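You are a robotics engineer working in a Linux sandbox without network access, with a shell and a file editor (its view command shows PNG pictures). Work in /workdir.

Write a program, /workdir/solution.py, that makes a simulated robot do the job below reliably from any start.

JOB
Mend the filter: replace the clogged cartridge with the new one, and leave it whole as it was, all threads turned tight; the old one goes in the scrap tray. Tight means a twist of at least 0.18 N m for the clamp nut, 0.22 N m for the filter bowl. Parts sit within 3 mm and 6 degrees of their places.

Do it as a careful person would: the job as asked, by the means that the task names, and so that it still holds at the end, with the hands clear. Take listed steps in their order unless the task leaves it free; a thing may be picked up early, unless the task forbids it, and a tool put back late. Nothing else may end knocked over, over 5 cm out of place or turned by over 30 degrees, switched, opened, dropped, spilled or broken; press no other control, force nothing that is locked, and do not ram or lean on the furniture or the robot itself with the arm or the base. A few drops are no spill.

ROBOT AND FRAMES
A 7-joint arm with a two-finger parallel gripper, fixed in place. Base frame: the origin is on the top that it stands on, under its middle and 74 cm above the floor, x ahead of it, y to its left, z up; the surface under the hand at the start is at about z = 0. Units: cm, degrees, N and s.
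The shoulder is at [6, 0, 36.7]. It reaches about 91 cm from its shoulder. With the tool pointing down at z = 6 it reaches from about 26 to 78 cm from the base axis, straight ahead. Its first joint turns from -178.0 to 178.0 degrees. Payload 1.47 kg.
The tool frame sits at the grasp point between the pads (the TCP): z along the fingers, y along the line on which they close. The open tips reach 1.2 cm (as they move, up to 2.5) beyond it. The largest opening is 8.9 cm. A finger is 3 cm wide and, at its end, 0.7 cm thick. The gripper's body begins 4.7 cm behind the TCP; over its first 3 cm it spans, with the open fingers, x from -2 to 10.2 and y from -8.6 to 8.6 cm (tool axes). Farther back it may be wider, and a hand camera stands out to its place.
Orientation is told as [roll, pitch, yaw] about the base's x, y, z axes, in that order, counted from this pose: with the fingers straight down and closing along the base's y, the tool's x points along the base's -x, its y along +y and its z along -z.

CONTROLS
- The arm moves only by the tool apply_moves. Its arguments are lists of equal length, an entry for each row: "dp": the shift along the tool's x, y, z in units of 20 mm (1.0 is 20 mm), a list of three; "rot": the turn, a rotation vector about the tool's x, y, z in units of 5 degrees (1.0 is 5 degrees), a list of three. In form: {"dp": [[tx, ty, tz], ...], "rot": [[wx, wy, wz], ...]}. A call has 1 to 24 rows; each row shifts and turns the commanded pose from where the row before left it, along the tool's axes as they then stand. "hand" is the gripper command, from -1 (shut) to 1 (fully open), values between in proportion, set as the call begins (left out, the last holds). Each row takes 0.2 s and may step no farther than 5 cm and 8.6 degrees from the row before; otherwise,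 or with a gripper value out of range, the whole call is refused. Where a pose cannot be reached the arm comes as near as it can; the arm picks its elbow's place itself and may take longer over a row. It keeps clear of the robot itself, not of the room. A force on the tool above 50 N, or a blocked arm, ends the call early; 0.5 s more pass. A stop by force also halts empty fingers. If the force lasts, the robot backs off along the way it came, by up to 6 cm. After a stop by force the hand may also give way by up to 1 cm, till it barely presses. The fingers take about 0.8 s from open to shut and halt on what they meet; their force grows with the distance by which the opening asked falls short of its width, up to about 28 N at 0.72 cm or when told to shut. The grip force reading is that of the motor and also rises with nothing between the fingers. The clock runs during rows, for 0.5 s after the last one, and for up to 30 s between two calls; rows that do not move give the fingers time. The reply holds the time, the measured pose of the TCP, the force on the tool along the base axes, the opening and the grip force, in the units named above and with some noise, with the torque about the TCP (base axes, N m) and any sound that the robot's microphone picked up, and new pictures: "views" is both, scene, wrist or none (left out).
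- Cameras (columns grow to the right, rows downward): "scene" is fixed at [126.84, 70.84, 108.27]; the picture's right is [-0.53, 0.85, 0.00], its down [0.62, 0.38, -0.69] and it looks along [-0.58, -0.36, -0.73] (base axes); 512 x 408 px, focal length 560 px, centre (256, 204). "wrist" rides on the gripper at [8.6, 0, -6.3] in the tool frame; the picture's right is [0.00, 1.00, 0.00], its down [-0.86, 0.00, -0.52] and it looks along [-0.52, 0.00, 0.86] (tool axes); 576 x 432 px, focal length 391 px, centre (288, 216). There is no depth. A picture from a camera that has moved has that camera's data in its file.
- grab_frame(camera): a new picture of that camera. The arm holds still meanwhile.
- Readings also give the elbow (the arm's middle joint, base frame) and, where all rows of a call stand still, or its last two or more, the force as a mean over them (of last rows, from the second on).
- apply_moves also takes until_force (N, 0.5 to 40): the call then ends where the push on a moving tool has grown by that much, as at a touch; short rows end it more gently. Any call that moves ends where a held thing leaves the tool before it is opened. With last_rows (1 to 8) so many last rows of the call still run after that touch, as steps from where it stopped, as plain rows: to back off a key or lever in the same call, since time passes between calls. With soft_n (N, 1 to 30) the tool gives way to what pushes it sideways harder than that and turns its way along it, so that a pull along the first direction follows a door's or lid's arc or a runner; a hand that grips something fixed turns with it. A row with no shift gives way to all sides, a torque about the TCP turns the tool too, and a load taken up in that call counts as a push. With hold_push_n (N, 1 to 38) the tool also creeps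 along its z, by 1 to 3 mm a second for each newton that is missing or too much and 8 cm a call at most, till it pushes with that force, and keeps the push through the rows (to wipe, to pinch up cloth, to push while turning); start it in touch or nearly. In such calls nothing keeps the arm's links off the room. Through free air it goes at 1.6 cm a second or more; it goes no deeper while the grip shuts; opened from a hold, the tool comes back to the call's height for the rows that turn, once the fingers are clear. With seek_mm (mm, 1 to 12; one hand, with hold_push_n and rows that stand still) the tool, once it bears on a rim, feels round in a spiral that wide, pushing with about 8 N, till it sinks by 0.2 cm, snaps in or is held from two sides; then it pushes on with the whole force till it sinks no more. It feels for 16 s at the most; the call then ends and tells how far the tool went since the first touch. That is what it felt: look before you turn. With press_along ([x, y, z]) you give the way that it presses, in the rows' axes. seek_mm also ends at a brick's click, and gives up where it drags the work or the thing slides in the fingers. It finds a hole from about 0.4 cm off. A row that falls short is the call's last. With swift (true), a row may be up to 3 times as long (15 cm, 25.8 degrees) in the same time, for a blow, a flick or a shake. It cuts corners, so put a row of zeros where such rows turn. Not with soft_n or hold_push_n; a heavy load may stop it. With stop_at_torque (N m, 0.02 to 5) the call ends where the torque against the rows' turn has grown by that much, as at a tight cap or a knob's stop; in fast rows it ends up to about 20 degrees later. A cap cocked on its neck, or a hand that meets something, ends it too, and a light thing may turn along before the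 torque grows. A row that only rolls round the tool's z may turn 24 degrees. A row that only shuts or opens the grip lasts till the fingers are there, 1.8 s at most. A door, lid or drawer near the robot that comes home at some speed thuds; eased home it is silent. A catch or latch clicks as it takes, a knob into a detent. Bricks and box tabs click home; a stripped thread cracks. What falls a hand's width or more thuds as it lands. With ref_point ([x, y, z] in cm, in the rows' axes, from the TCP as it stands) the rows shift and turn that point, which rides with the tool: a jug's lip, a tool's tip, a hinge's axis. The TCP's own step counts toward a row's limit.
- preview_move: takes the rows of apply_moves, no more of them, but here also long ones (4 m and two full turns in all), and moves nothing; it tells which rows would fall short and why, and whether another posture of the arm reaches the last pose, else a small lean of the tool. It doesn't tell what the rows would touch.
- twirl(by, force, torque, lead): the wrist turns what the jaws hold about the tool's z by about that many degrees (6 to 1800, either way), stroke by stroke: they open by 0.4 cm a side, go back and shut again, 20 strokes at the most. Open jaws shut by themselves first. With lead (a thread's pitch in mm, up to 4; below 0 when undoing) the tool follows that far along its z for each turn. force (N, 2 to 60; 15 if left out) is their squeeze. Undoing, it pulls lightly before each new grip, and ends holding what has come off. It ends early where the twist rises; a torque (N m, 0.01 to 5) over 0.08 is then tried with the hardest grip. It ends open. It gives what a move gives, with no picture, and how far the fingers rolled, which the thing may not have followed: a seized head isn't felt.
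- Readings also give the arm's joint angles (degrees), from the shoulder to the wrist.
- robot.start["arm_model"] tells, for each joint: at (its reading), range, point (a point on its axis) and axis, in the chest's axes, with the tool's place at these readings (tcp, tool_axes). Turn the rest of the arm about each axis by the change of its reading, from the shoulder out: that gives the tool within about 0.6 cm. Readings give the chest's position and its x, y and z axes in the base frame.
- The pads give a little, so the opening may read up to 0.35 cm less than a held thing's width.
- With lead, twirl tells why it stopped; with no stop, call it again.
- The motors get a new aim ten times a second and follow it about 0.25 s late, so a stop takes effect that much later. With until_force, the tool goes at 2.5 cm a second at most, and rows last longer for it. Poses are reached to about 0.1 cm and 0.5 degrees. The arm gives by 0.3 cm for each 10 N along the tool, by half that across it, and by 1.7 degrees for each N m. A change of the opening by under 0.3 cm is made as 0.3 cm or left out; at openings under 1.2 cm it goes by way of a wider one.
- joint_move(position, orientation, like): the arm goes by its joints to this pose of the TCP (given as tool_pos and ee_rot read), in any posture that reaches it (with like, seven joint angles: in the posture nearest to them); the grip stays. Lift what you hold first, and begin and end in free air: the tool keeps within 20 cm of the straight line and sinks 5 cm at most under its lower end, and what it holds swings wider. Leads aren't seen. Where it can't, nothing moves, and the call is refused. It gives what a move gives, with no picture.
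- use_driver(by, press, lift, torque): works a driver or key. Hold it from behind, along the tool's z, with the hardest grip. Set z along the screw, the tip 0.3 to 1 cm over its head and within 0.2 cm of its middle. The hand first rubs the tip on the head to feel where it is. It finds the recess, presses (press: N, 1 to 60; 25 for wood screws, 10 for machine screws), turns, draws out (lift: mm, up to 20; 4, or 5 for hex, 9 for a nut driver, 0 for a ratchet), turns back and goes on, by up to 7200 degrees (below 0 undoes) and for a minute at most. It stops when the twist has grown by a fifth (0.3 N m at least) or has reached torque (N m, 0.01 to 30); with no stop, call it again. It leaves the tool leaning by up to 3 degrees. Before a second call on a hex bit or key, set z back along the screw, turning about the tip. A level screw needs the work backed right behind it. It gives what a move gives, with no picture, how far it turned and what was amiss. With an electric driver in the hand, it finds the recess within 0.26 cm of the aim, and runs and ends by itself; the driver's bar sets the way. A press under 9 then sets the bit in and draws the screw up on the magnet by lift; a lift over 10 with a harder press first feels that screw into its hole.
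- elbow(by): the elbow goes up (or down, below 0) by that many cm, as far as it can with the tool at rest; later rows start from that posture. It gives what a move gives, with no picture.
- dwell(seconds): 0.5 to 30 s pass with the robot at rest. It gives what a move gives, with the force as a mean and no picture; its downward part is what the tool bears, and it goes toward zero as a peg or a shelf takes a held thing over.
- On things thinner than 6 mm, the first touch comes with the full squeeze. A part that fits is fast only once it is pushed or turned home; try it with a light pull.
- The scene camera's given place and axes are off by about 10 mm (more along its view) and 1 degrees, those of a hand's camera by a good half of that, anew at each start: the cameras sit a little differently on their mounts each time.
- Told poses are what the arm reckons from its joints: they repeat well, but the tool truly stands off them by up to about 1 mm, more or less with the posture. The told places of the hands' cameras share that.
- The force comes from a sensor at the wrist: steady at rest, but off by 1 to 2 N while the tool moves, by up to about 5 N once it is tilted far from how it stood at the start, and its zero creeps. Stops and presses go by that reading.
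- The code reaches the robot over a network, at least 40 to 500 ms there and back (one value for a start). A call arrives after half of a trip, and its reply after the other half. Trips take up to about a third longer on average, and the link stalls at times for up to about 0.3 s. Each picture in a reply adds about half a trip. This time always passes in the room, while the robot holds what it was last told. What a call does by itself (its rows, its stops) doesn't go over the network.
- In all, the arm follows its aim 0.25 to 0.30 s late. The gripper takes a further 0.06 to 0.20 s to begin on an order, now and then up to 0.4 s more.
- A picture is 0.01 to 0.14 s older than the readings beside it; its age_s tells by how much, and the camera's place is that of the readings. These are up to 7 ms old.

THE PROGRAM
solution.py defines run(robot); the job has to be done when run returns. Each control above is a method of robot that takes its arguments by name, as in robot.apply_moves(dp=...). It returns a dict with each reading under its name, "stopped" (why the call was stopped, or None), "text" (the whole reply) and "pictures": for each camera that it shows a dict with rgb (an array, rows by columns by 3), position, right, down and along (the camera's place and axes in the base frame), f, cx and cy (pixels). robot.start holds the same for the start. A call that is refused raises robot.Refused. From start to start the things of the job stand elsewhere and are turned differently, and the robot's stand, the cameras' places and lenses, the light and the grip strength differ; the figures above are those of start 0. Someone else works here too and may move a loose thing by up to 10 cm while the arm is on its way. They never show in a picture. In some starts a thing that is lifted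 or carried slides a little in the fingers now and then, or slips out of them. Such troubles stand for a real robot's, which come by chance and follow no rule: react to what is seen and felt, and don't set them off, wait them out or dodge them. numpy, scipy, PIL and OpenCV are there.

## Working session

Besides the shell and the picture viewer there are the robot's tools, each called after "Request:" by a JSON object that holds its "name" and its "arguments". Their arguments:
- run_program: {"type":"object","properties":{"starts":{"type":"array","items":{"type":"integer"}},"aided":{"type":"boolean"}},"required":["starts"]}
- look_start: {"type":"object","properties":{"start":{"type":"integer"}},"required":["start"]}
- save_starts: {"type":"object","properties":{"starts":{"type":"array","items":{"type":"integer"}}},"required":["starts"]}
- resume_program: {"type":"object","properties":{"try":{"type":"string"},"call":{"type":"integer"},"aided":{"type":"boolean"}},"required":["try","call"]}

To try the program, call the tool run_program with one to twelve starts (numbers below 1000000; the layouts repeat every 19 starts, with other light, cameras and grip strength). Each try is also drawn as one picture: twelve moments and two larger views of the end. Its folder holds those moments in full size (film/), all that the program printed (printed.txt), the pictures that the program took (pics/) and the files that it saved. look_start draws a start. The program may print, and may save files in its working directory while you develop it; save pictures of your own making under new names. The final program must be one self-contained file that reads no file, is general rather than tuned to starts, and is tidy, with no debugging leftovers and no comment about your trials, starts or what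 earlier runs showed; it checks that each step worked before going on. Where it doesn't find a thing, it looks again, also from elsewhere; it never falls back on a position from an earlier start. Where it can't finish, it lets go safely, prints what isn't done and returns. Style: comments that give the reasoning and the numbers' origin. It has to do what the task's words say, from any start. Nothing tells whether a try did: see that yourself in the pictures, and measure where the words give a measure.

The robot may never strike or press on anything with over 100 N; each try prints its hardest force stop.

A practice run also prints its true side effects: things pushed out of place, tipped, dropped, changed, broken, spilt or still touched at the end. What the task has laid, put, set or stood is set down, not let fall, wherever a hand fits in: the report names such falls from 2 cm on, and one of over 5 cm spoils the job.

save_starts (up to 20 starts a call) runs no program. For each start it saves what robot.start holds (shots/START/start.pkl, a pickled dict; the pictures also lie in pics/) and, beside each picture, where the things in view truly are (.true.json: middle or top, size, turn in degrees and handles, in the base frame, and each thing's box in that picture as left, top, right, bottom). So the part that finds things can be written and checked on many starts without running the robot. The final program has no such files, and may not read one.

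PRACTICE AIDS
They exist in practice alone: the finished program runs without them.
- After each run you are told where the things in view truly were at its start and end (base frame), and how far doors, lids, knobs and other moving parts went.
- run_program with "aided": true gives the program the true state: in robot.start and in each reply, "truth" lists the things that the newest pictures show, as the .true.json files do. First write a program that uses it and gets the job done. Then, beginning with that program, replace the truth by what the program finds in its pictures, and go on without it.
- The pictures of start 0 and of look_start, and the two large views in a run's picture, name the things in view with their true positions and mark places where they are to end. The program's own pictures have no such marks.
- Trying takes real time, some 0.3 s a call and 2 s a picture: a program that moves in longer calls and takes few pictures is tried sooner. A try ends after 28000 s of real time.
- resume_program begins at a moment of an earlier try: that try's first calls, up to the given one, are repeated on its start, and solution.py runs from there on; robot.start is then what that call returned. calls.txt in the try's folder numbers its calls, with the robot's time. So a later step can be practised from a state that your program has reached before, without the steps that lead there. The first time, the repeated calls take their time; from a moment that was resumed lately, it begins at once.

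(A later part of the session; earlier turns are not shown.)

```bash
cd /workdir && ls && ls dev runs && cat dev/xlib.py && cat dev/s1.py && cat dev/mont.py dev/pp.sh
```

```text
dev
pics
runs
shots
solution.py
start0
dev:
e1.py
e10.py
e2.py
e3.py
e4.py
e5.py
e6.py
e7.py
e8.py
e9.py
mont.py
pp.sh
s1.py
xlib.py

runs:
002_start0
003_start0
004_start0
005_start0
006_start0
007_start0
008_start0
009_start0
010_start0
011_start0
012_start0
013_start0
014_start0
015_start1
015_start11
015_start12
015_start14
015_start15
015_start17
015_start2
015_start3
015_start4
015_start5
015_start6
015_start7
import numpy as np, json, pickle
from scipy.spatial.transform import Rotation as Ro
R0=np.diag([-1.,1.,-1.])
def rot_of(rpy): return Ro.from_euler('xyz',rpy,degrees=True).as_matrix()@R0
def down(yaw): return rot_of([0,0,yaw])
class X:
    def __init__(s,robot):
        s.r=robot; s.last=robot.start; s.sync(); s.log=[]
    def sync(s):
        s.p=np.array(s.last['tool_pos'],float); s.R=rot_of(s.last['ee_rot'])
    def note(s,o,tag=''):
        s.last=o
        print(tag,'|',o['text'].replace('\n','; ').split('; elbow')[0], '| stopped',o['stopped'])
        rest=[l for l in o['text'].split('\n') if not l.startswith(('time','tool_pos','ee_rot','contact_f','wrist_t','gripper_w','grasp_f','joint a','elbow','chest'))]
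        if rest: print('    >>',rest)
        if o.get('pictures'):
            s.log.append({k:v for k,v in o.items()})
        return o
    def go(s,p=None,R=None,step=4.0,tag='',pad=0,**kw):
        p=s.p if p is None else np.array(p,float); R=s.R if R is None else R
        rv=Ro.from_matrix(s.R.T@R).as_rotvec(degrees=True)
        n=int(max(1,np.ceil(np.linalg.norm(p-s.p)/step),np.ceil(np.linalg.norm(rv)/8.0)))
        dp=[];ro=[];Rc=s.R.copy();d=(p-s.p)/n;dR=Ro.from_rotvec(rv/n,degrees=True).as_matrix()
        for i in range(n):
            dp.append((Rc.T@d/2).tolist());ro.append((rv/n/5).tolist());Rc=Rc@dR
        for i in range(pad): dp.append([0,0,0]);ro.append([0,0,0])
        views=kw.pop('views',None)
        for i in range(0,len(dp),24):
            k=dict(kw)
            if views and i+24>=len(dp): k['views']=views
            o=s.r.apply_moves(dp=dp[i:i+24],rot=ro[i:i+24],**k); s.note(o,tag)
            if o['stopped']:
                s.sync(); return o
        s.p=p;s.R=R
        return o
    def hand(s,w,n=5,**kw):
        return s.note(s.r.apply_moves(dp=[[0,0,0]]*n,rot=[[0,0,0]]*n,hand=w,**kw),'hand')
    def truth(s,o=None):
        for t in (o or s.last).get('truth',[]): print('   T',t)
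    def save(s):
        pickle.dump(s.log,open('log.pkl','wb'))
def run(robot):
    x=X(robot); x.log.append(robot.start)
    T={t['name']:t for t in robot.start['truth']}
    c=np.array(T['filter bowl']['centre'])[:2]
    B=np.array([6,0.])
    def az(p): return np.degrees(np.arctan2(p[1],p[0]-6))
    st={'tw':None}
    j7=robot.start['joint angles'][6]
    tw=az(x.p)-180; st['tw']=tw+360*round((j7-tw)/360)
    def go(p,tw,**kw):
        p=np.array(p,float); a0,a1=az(x.p),az(p); r0,r1=np.hypot(*(x.p[:2]-B)),np.hypot(*(p[:2]-B))
        y0=a0-180-st['tw']; y1=a1-180-tw
        n=int(max(1,np.ceil(abs(y1-y0)/8),np.ceil((abs(a1-a0)*np.pi/180*max(r0,r1)+abs(r1-r0)+abs(p[2]-x.p[2]))/4)))
        dp=[];ro=[];P=x.p;R=x.R
        for t in np.arange(1,n+1)/n:
            a=np.radians(a0+(a1-a0)*t);r=r0+(r1-r0)*t
            Pn=np.array([6+r*np.cos(a),r*np.sin(a),x.p[2]+(p[2]-x.p[2])*t]);Rn=down(y0+(y1-y0)*t)
            dp.append((R.T@(Pn-P)/2).tolist());ro.append((Ro.from_matrix(R.T@Rn).as_rotvec(degrees=True)/5).tolist());P,R=Pn,Rn
        dp+=[[0,0,0]]*2;ro+=[[0,0,0]]*2
        for i in range(0,len(dp),24):
            o=x.note(robot.apply_moves(dp=dp[i:i+24],rot=ro[i:i+24],**(kw if i+24>=len(dp) else {})))
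        x.p,x.R=P,R; st['tw']=tw
    go([*x.p[:2],38],st['tw'])
    go([*c,36],0,views='both')
    x.note(robot.elbow(by=30),'elbow'); print(x.last['elbow'])
    for tw in (-65,-130,130,65): go([*c,36],tw,views='wrist')
    for tw,off in ((65,(0,0)),(-10,(-4,3)),(-10,(3,-4)),(-110,(0,0))):
        a=np.radians(az(c)-tw); ex=np.array([np.cos(a),np.sin(a)]);ey=np.array([ex[1],-ex[0]])
        go([*(c+off[0]*ex+off[1]*ey),19],tw,views='wrist')
    x.save()
import sys,glob
from PIL import Image,ImageDraw
def mont(files,out,cols=3,scale=1.0):
    ims=[Image.open(f).convert('RGB') for f in files]
    w=int(max(i.width for i in ims)*scale);h=int(max(i.height for i in ims)*scale)
    W=Image.new('RGB',(w*cols,h*((len(ims)+cols-1)//cols)))
    for j,(f,i) in enumerate(zip(files,ims)):
        i=i.resize((int(i.width*scale),int(i.height*scale)),Image.LANCZOS)
        ImageDraw.Draw(i).text((3,3),'/'.join(f.split('/')[-3::2]),fill=(0,255,0))
        W.paste(i,(w*(j%cols),h*(j//cols)))
    W.save(out)
if __name__=='__main__':
    mont(sys.argv[3:],'/tmp/m.png',int(sys.argv[1]),float(sys.argv[2]))
#!/bin/bash
grep -v 'joints allow a turn about the tool.s z of: [^,]*, [^,]*$' $1/printed.txt | grep -v "T {'name': '\(scrap\|leaflet\)" | sed -e 's/; joint angles[^|]*//; s/contact_force/F/; s/wrist_torque/M/; s/gripper_width/w/; s/grasp_force/gf/; s/tool_pos/p/; s/| stopped None//; s/"joints allow[^"]*"//' -e "s/'size': [^]]*], //" | grep -v ">> \['mean force[^]]*\]', \]"
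```

```bash
cd /workdir && ls shots/0 shots/0/pics && cat shots/0/pics/*scene.true.json | head -150 && ls runs/015_start1 runs/015_start1/pics
```

```text
shots/0:
pics
start.pkl

shots/0/pics:
000_scene.json
000_scene.png
000_scene.true.json
000_wrist.json
000_wrist.png
000_wrist.true.json
{"time_s": 0.0, "things": [{"name": "new cartridge", "centre": [73.0, 33.3, 1.2], "size": [4.2, 4.2, 2.3], "yaw": 83.0, "tilt": 0, "foot_top_z": [0.0, 2.3], "box": [225, 313, 244, 335]}, {"name": "filter bowl", "centre": [55.0, 29.5, 8.4], "size": [5.8, 5.8, 9.9], "yaw": 180.0, "tilt": 0, "foot_top_z": [3.4, 13.3], "box": [251, 217, 277, 264]}, {"name": "scrap", "top": [21.7, 28.1, 0.4], "size": [12.4, 10.4], "yaw": -176.0}, {"name": "scrap tray", "centre": [21.7, 28.1, 1.1], "size": [13.0, 11.0, 2.2], "yaw": -176.0, "tilt": 0, "foot_top_z": [0.0, 2.2], "box": [295, 153, 349, 198]}]}runs/015_start1:
calls.txt
film
film.png
log.pkl
pics
printed.txt
solution.py

runs/015_start1/pics:
000_scene.json
000_scene.png
000_wrist.json
000_wrist.png
002_scene.json
002_scene.png
002_wrist.json
002_wrist.png
004_wrist.json
004_wrist.png
005_wrist.json
005_wrist.png
009_wrist.json
009_wrist.png
010_wrist.json
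010_wrist.png
012_wrist.json
012_wrist.png
013_wrist.json
013_wrist.png
014_wrist.json
014_wrist.png
016_wrist.json
016_wrist.png
```

```bash
cd /workdir && python dev/mont.py 4 0.7 runs/015_start1/pics/*.png
```

```text
(no output)
```

View /tmp/m.png

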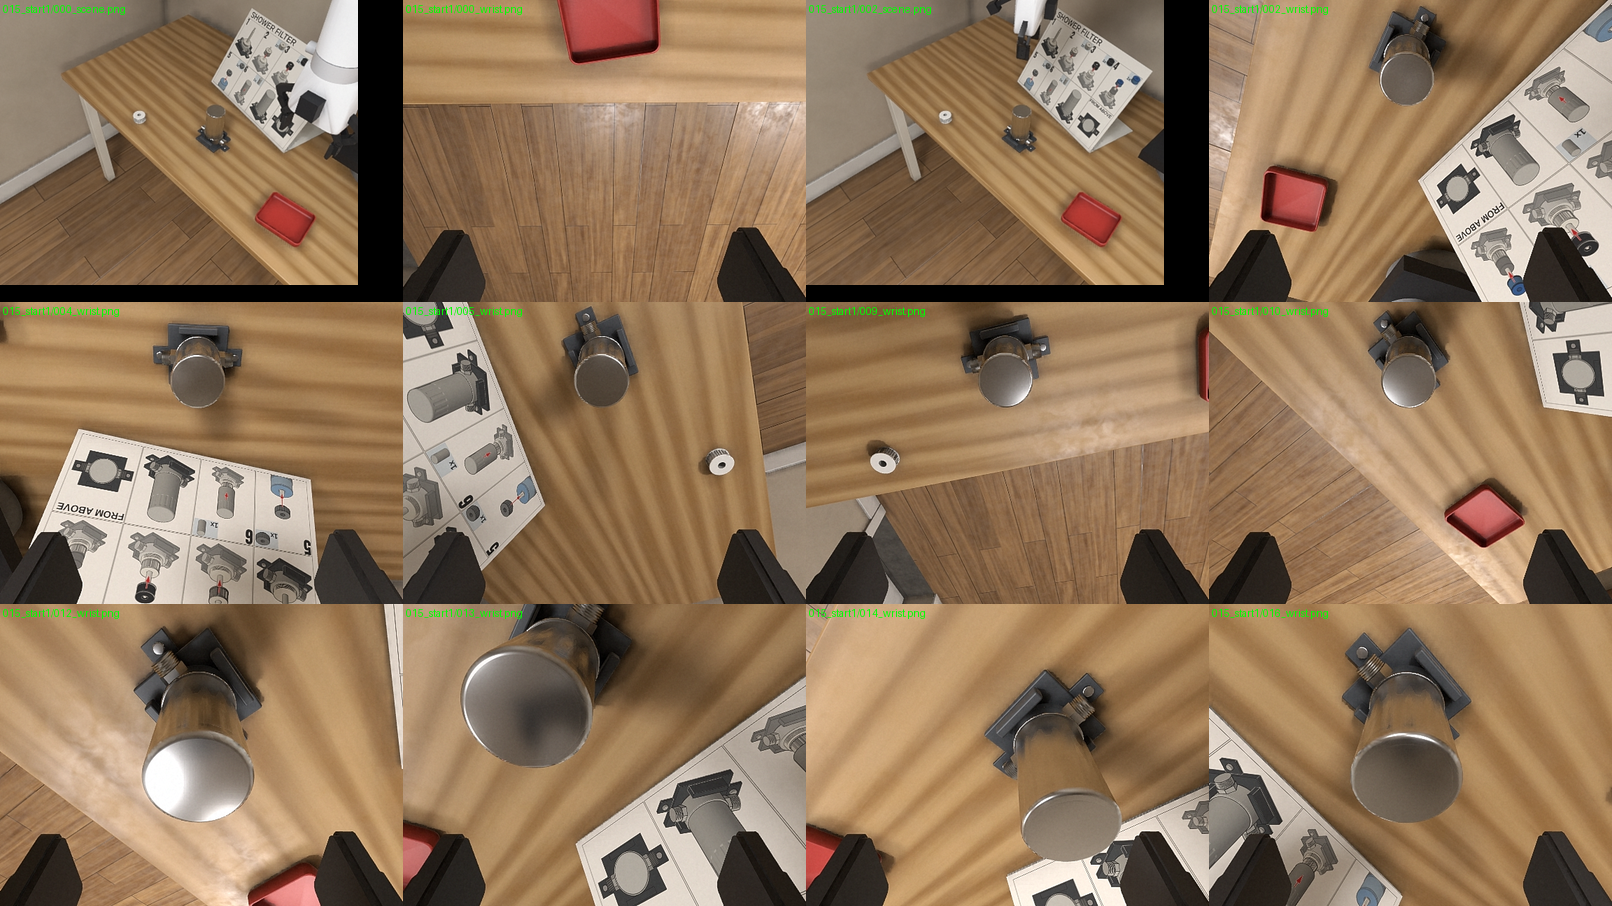

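```bash
cd /workdir && python dev/mont.py 5 0.75 $(for i in $(seq 0 18); do echo shots/$i/pics/000_scene.png; done)
python - <<'E'
import pickle,json,numpy as np
for i in range(19):
    s=pickle.load(open(f'/workdir/shots/{i}/start.pkl','rb'))
    T={}
    for c in ('scene','wrist'):
        for t in json.load(open(f'/workdir/shots/{i}/pics/000_{c}.true.json'))['things']: T[t['name']]=t
    f=lambda n:(T[n]['centre'][:2],T[n]['yaw']) if n in T else None
    print(i,'F',f('filter bowl')[0],'C',f('new cartridge') and f('new cartridge')[0],'T',f('scrap tray'),'L',f('leaflet'),'tool',s['tool_pos'],'cam',np.round(s['pictures']['scene']['position']), round(s['pictures']['scene']['f']))
E
```

```text
0 F [55.0, 29.5] C [73.0, 33.3] T ([21.7, 28.1], -176.0) L None tool [25.78, 32.6, 40.77] cam [127.  71. 108.] 560
1 F [29.5, -45.0] C [41.7, -69.3] T ([36.6, -11.2], 98.0) L None tool [41.45, -12.35, 37.06] cam [86.  2. 84.] 470
2 F [35.0, -29.5] C [-0.4, -23.7] T None L ([47.2, 3.0], -16.0) tool [44.16, -13.98, 41.24] cam [-11. -54.  96.] 371
3 F [55.0, 29.5] C [69.2, 22.5] T None L ([63.8, 3.1], -173.0) tool [45.24, -9.92, 39.12] cam [101.  69. 113.] 560
4 F [50.0, 29.5] C [59.3, 33.5] T ([27.7, 27.8], 146.0) L None tool [36.33, 28.67, 39.96] cam [-15.  63.  61.] 520
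5 F [50.0, 19.5] C [50.3, 32.9] T ([31.6, 22.1], 149.0) L None tool [23.33, 47.33, 33.89] cam [108.  60.  65.] 559
6 F [52.7, -10.9] C [65.1, -15.3] T None L ([41.2, -40.2], 122.0) tool [30.36, -26.19, 37.5] cam [101. -20.  94.] 479
7 F [19.5, -50.0] C [32.3, -77.7] T ([8.9, -23.6], 86.0) L ([-8.5, -62.6], 93.0) tool [-3.51, -39.62, 40.55] cam [  53. -114.   69.] 433
8 F [55.0, 24.5] C [64.4, 34.3] T ([20.8, 25.5], 149.0) L None tool [23.39, 34.47, 36.06] cam [95. 71. 80.] 512
9 F [50.0, 29.5] C [53.7, 44.1] T ([28.0, 17.5], -164.0) L ([56.6, -4.7], 172.0) tool [46.46, 26.3, 32.03] cam [100.  63.  87.] 508
10 F [50.0, 24.5] C [62.2, 34.7] T ([31.5, 16.8], -166.0) L ([43.0, -9.5], -165.0) tool [36.22, 15.07, 39.92] cam [106.  67.  63.] 536
11 F [55.0, -9.5] C [52.0, 5.3] T None L None tool [32.28, -31.11, 36.31] cam [120. -40.  68.] 499
12 F [25.1, 52.7] C [43.5, 58.2] T None L ([46.9, 25.7], -125.0) tool [23.22, 28.54, 40.02] cam [-36.  25.  73.] 476
13 F [55.0, 29.5] C [72.4, 40.5] T ([37.2, 36.4], -143.0) L None tool [11.61, 35.53, 32.54] cam [112.  62.  70.] 484
14 F [14.5, 40.0] C [24.0, 33.7] T None L ([-13.1, 52.4], 87.0) tool [-2.88, 39.2, 32.75] cam [56. 16. 83.] 519
15 F [19.5, -50.0] C [11.0, -57.1] T ([15.4, -17.5], 115.0) L None tool [35.04, -17.59, 40.78] cam [  73. -101.   99.] 560
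16 F [50.0, 19.5] C [63.1, 11.5] T ([31.4, 20.6], 168.0) L ([53.2, -8.0], -168.0) tool [36.99, 12.88, 35.52] cam [92. 60. 67.] 535
17 F [45.0, 24.5] C [52.6, 12.4] T None L ([46.0, -9.5], 177.0) tool [45.45, 8.7, 35.04] cam [90. 73. 72.] 501
18 F [45.0, 29.5] C [64.2, 40.3] T ([9.9, 30.0], 154.0) L None tool [21.48, 28.41, 34.55] cam [73. 90. 75.] 484
```

View /tmp/m.png

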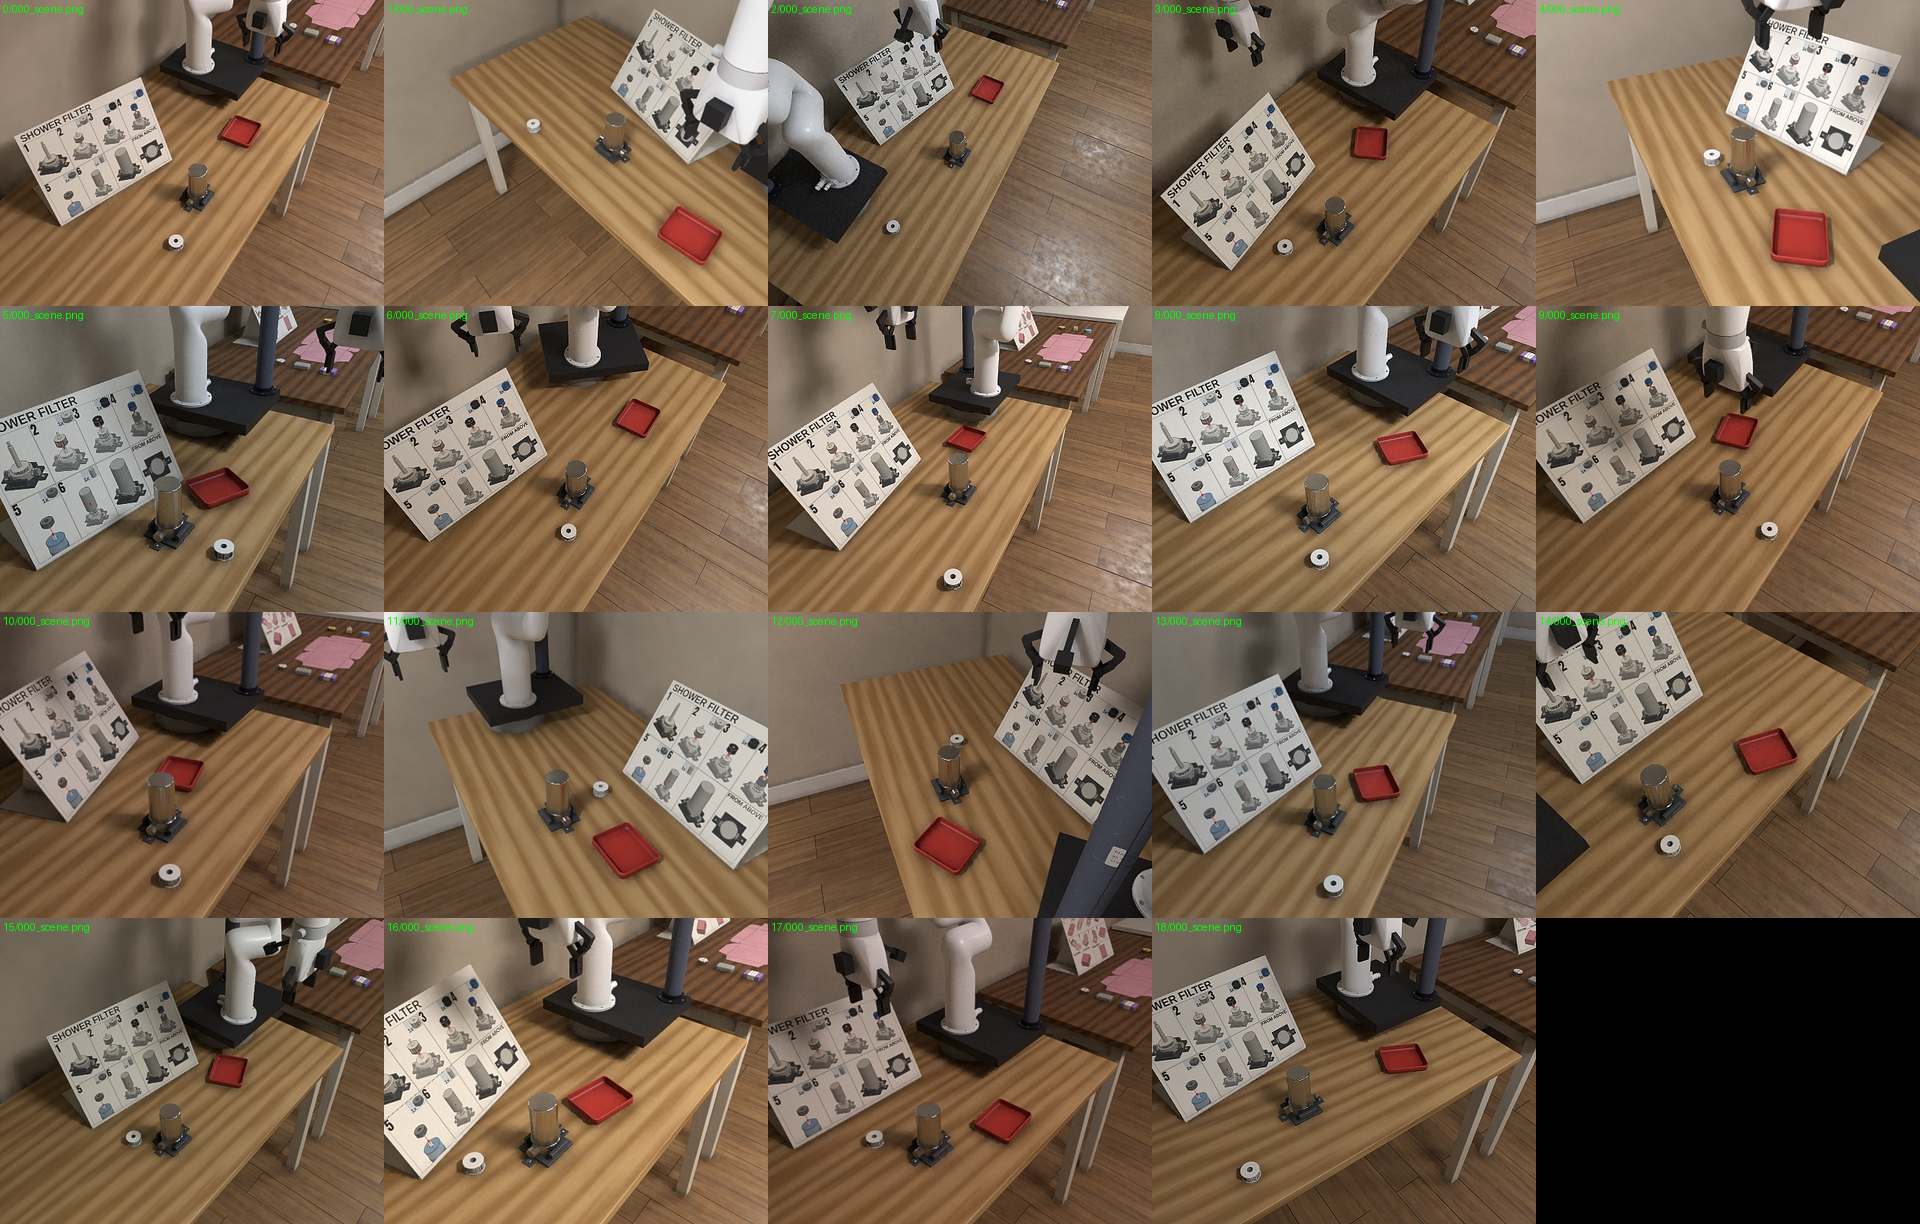

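```bash
cd /workdir && ls runs/00[2-8]_start0/pics/*wrist.png | wc -l; python dev/mont.py 6 0.55 $(ls runs/00[2-6]_start0/pics/*wrist.png | grep -v '/000_' | head -36)
```

```text
78
```

View /tmp/m.png

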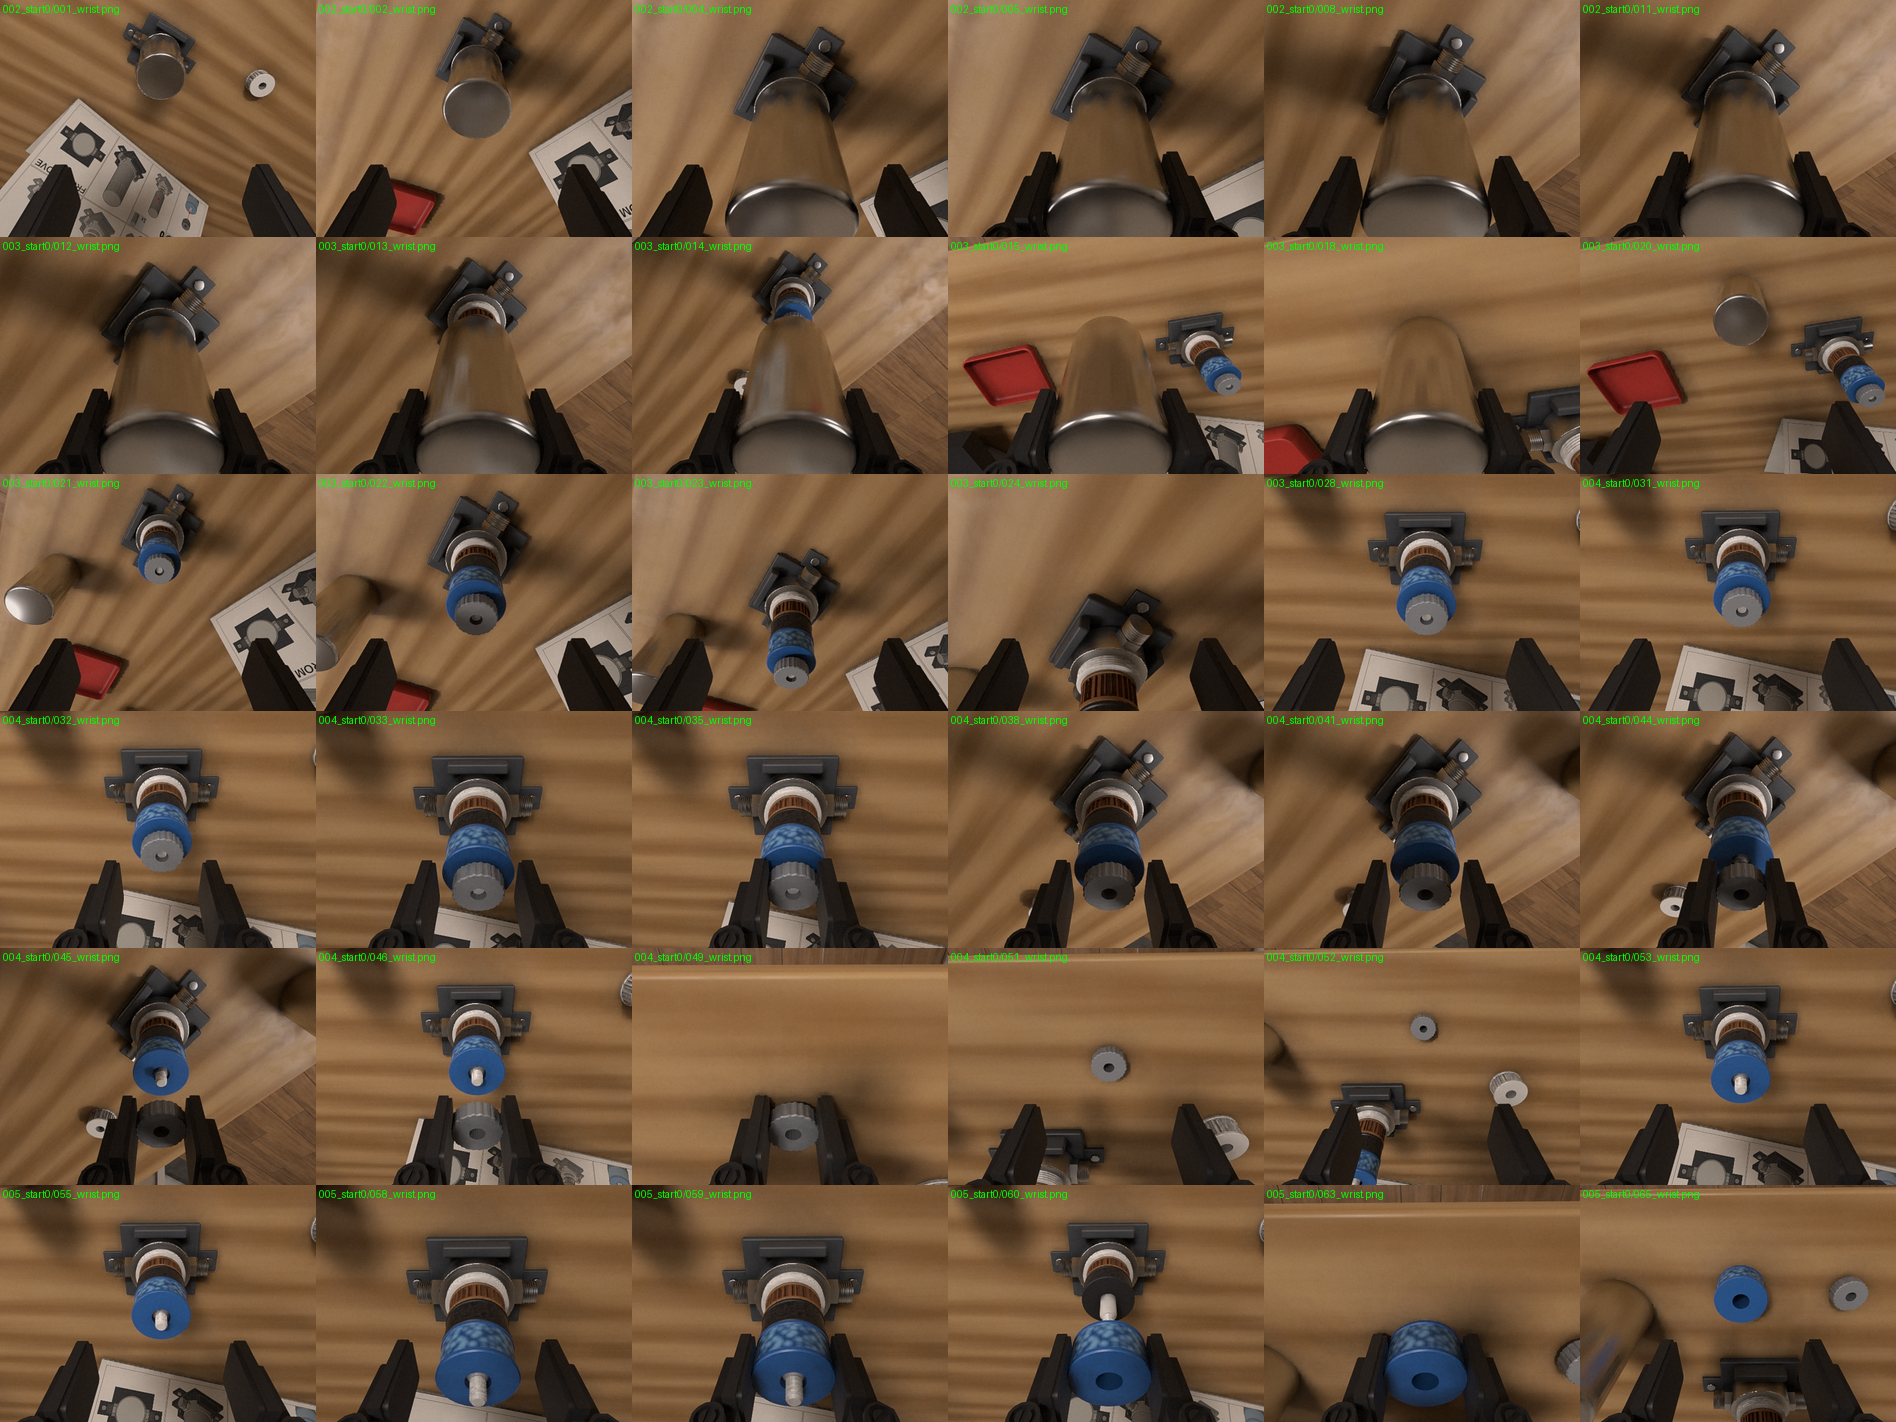

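```bash
cd /workdir && python dev/mont.py 6 0.55 $(ls runs/00[2-8]_start0/pics/*wrist.png | grep -v '/000_' | tail -n +37 | head -36)
```

```text
(no output)
```

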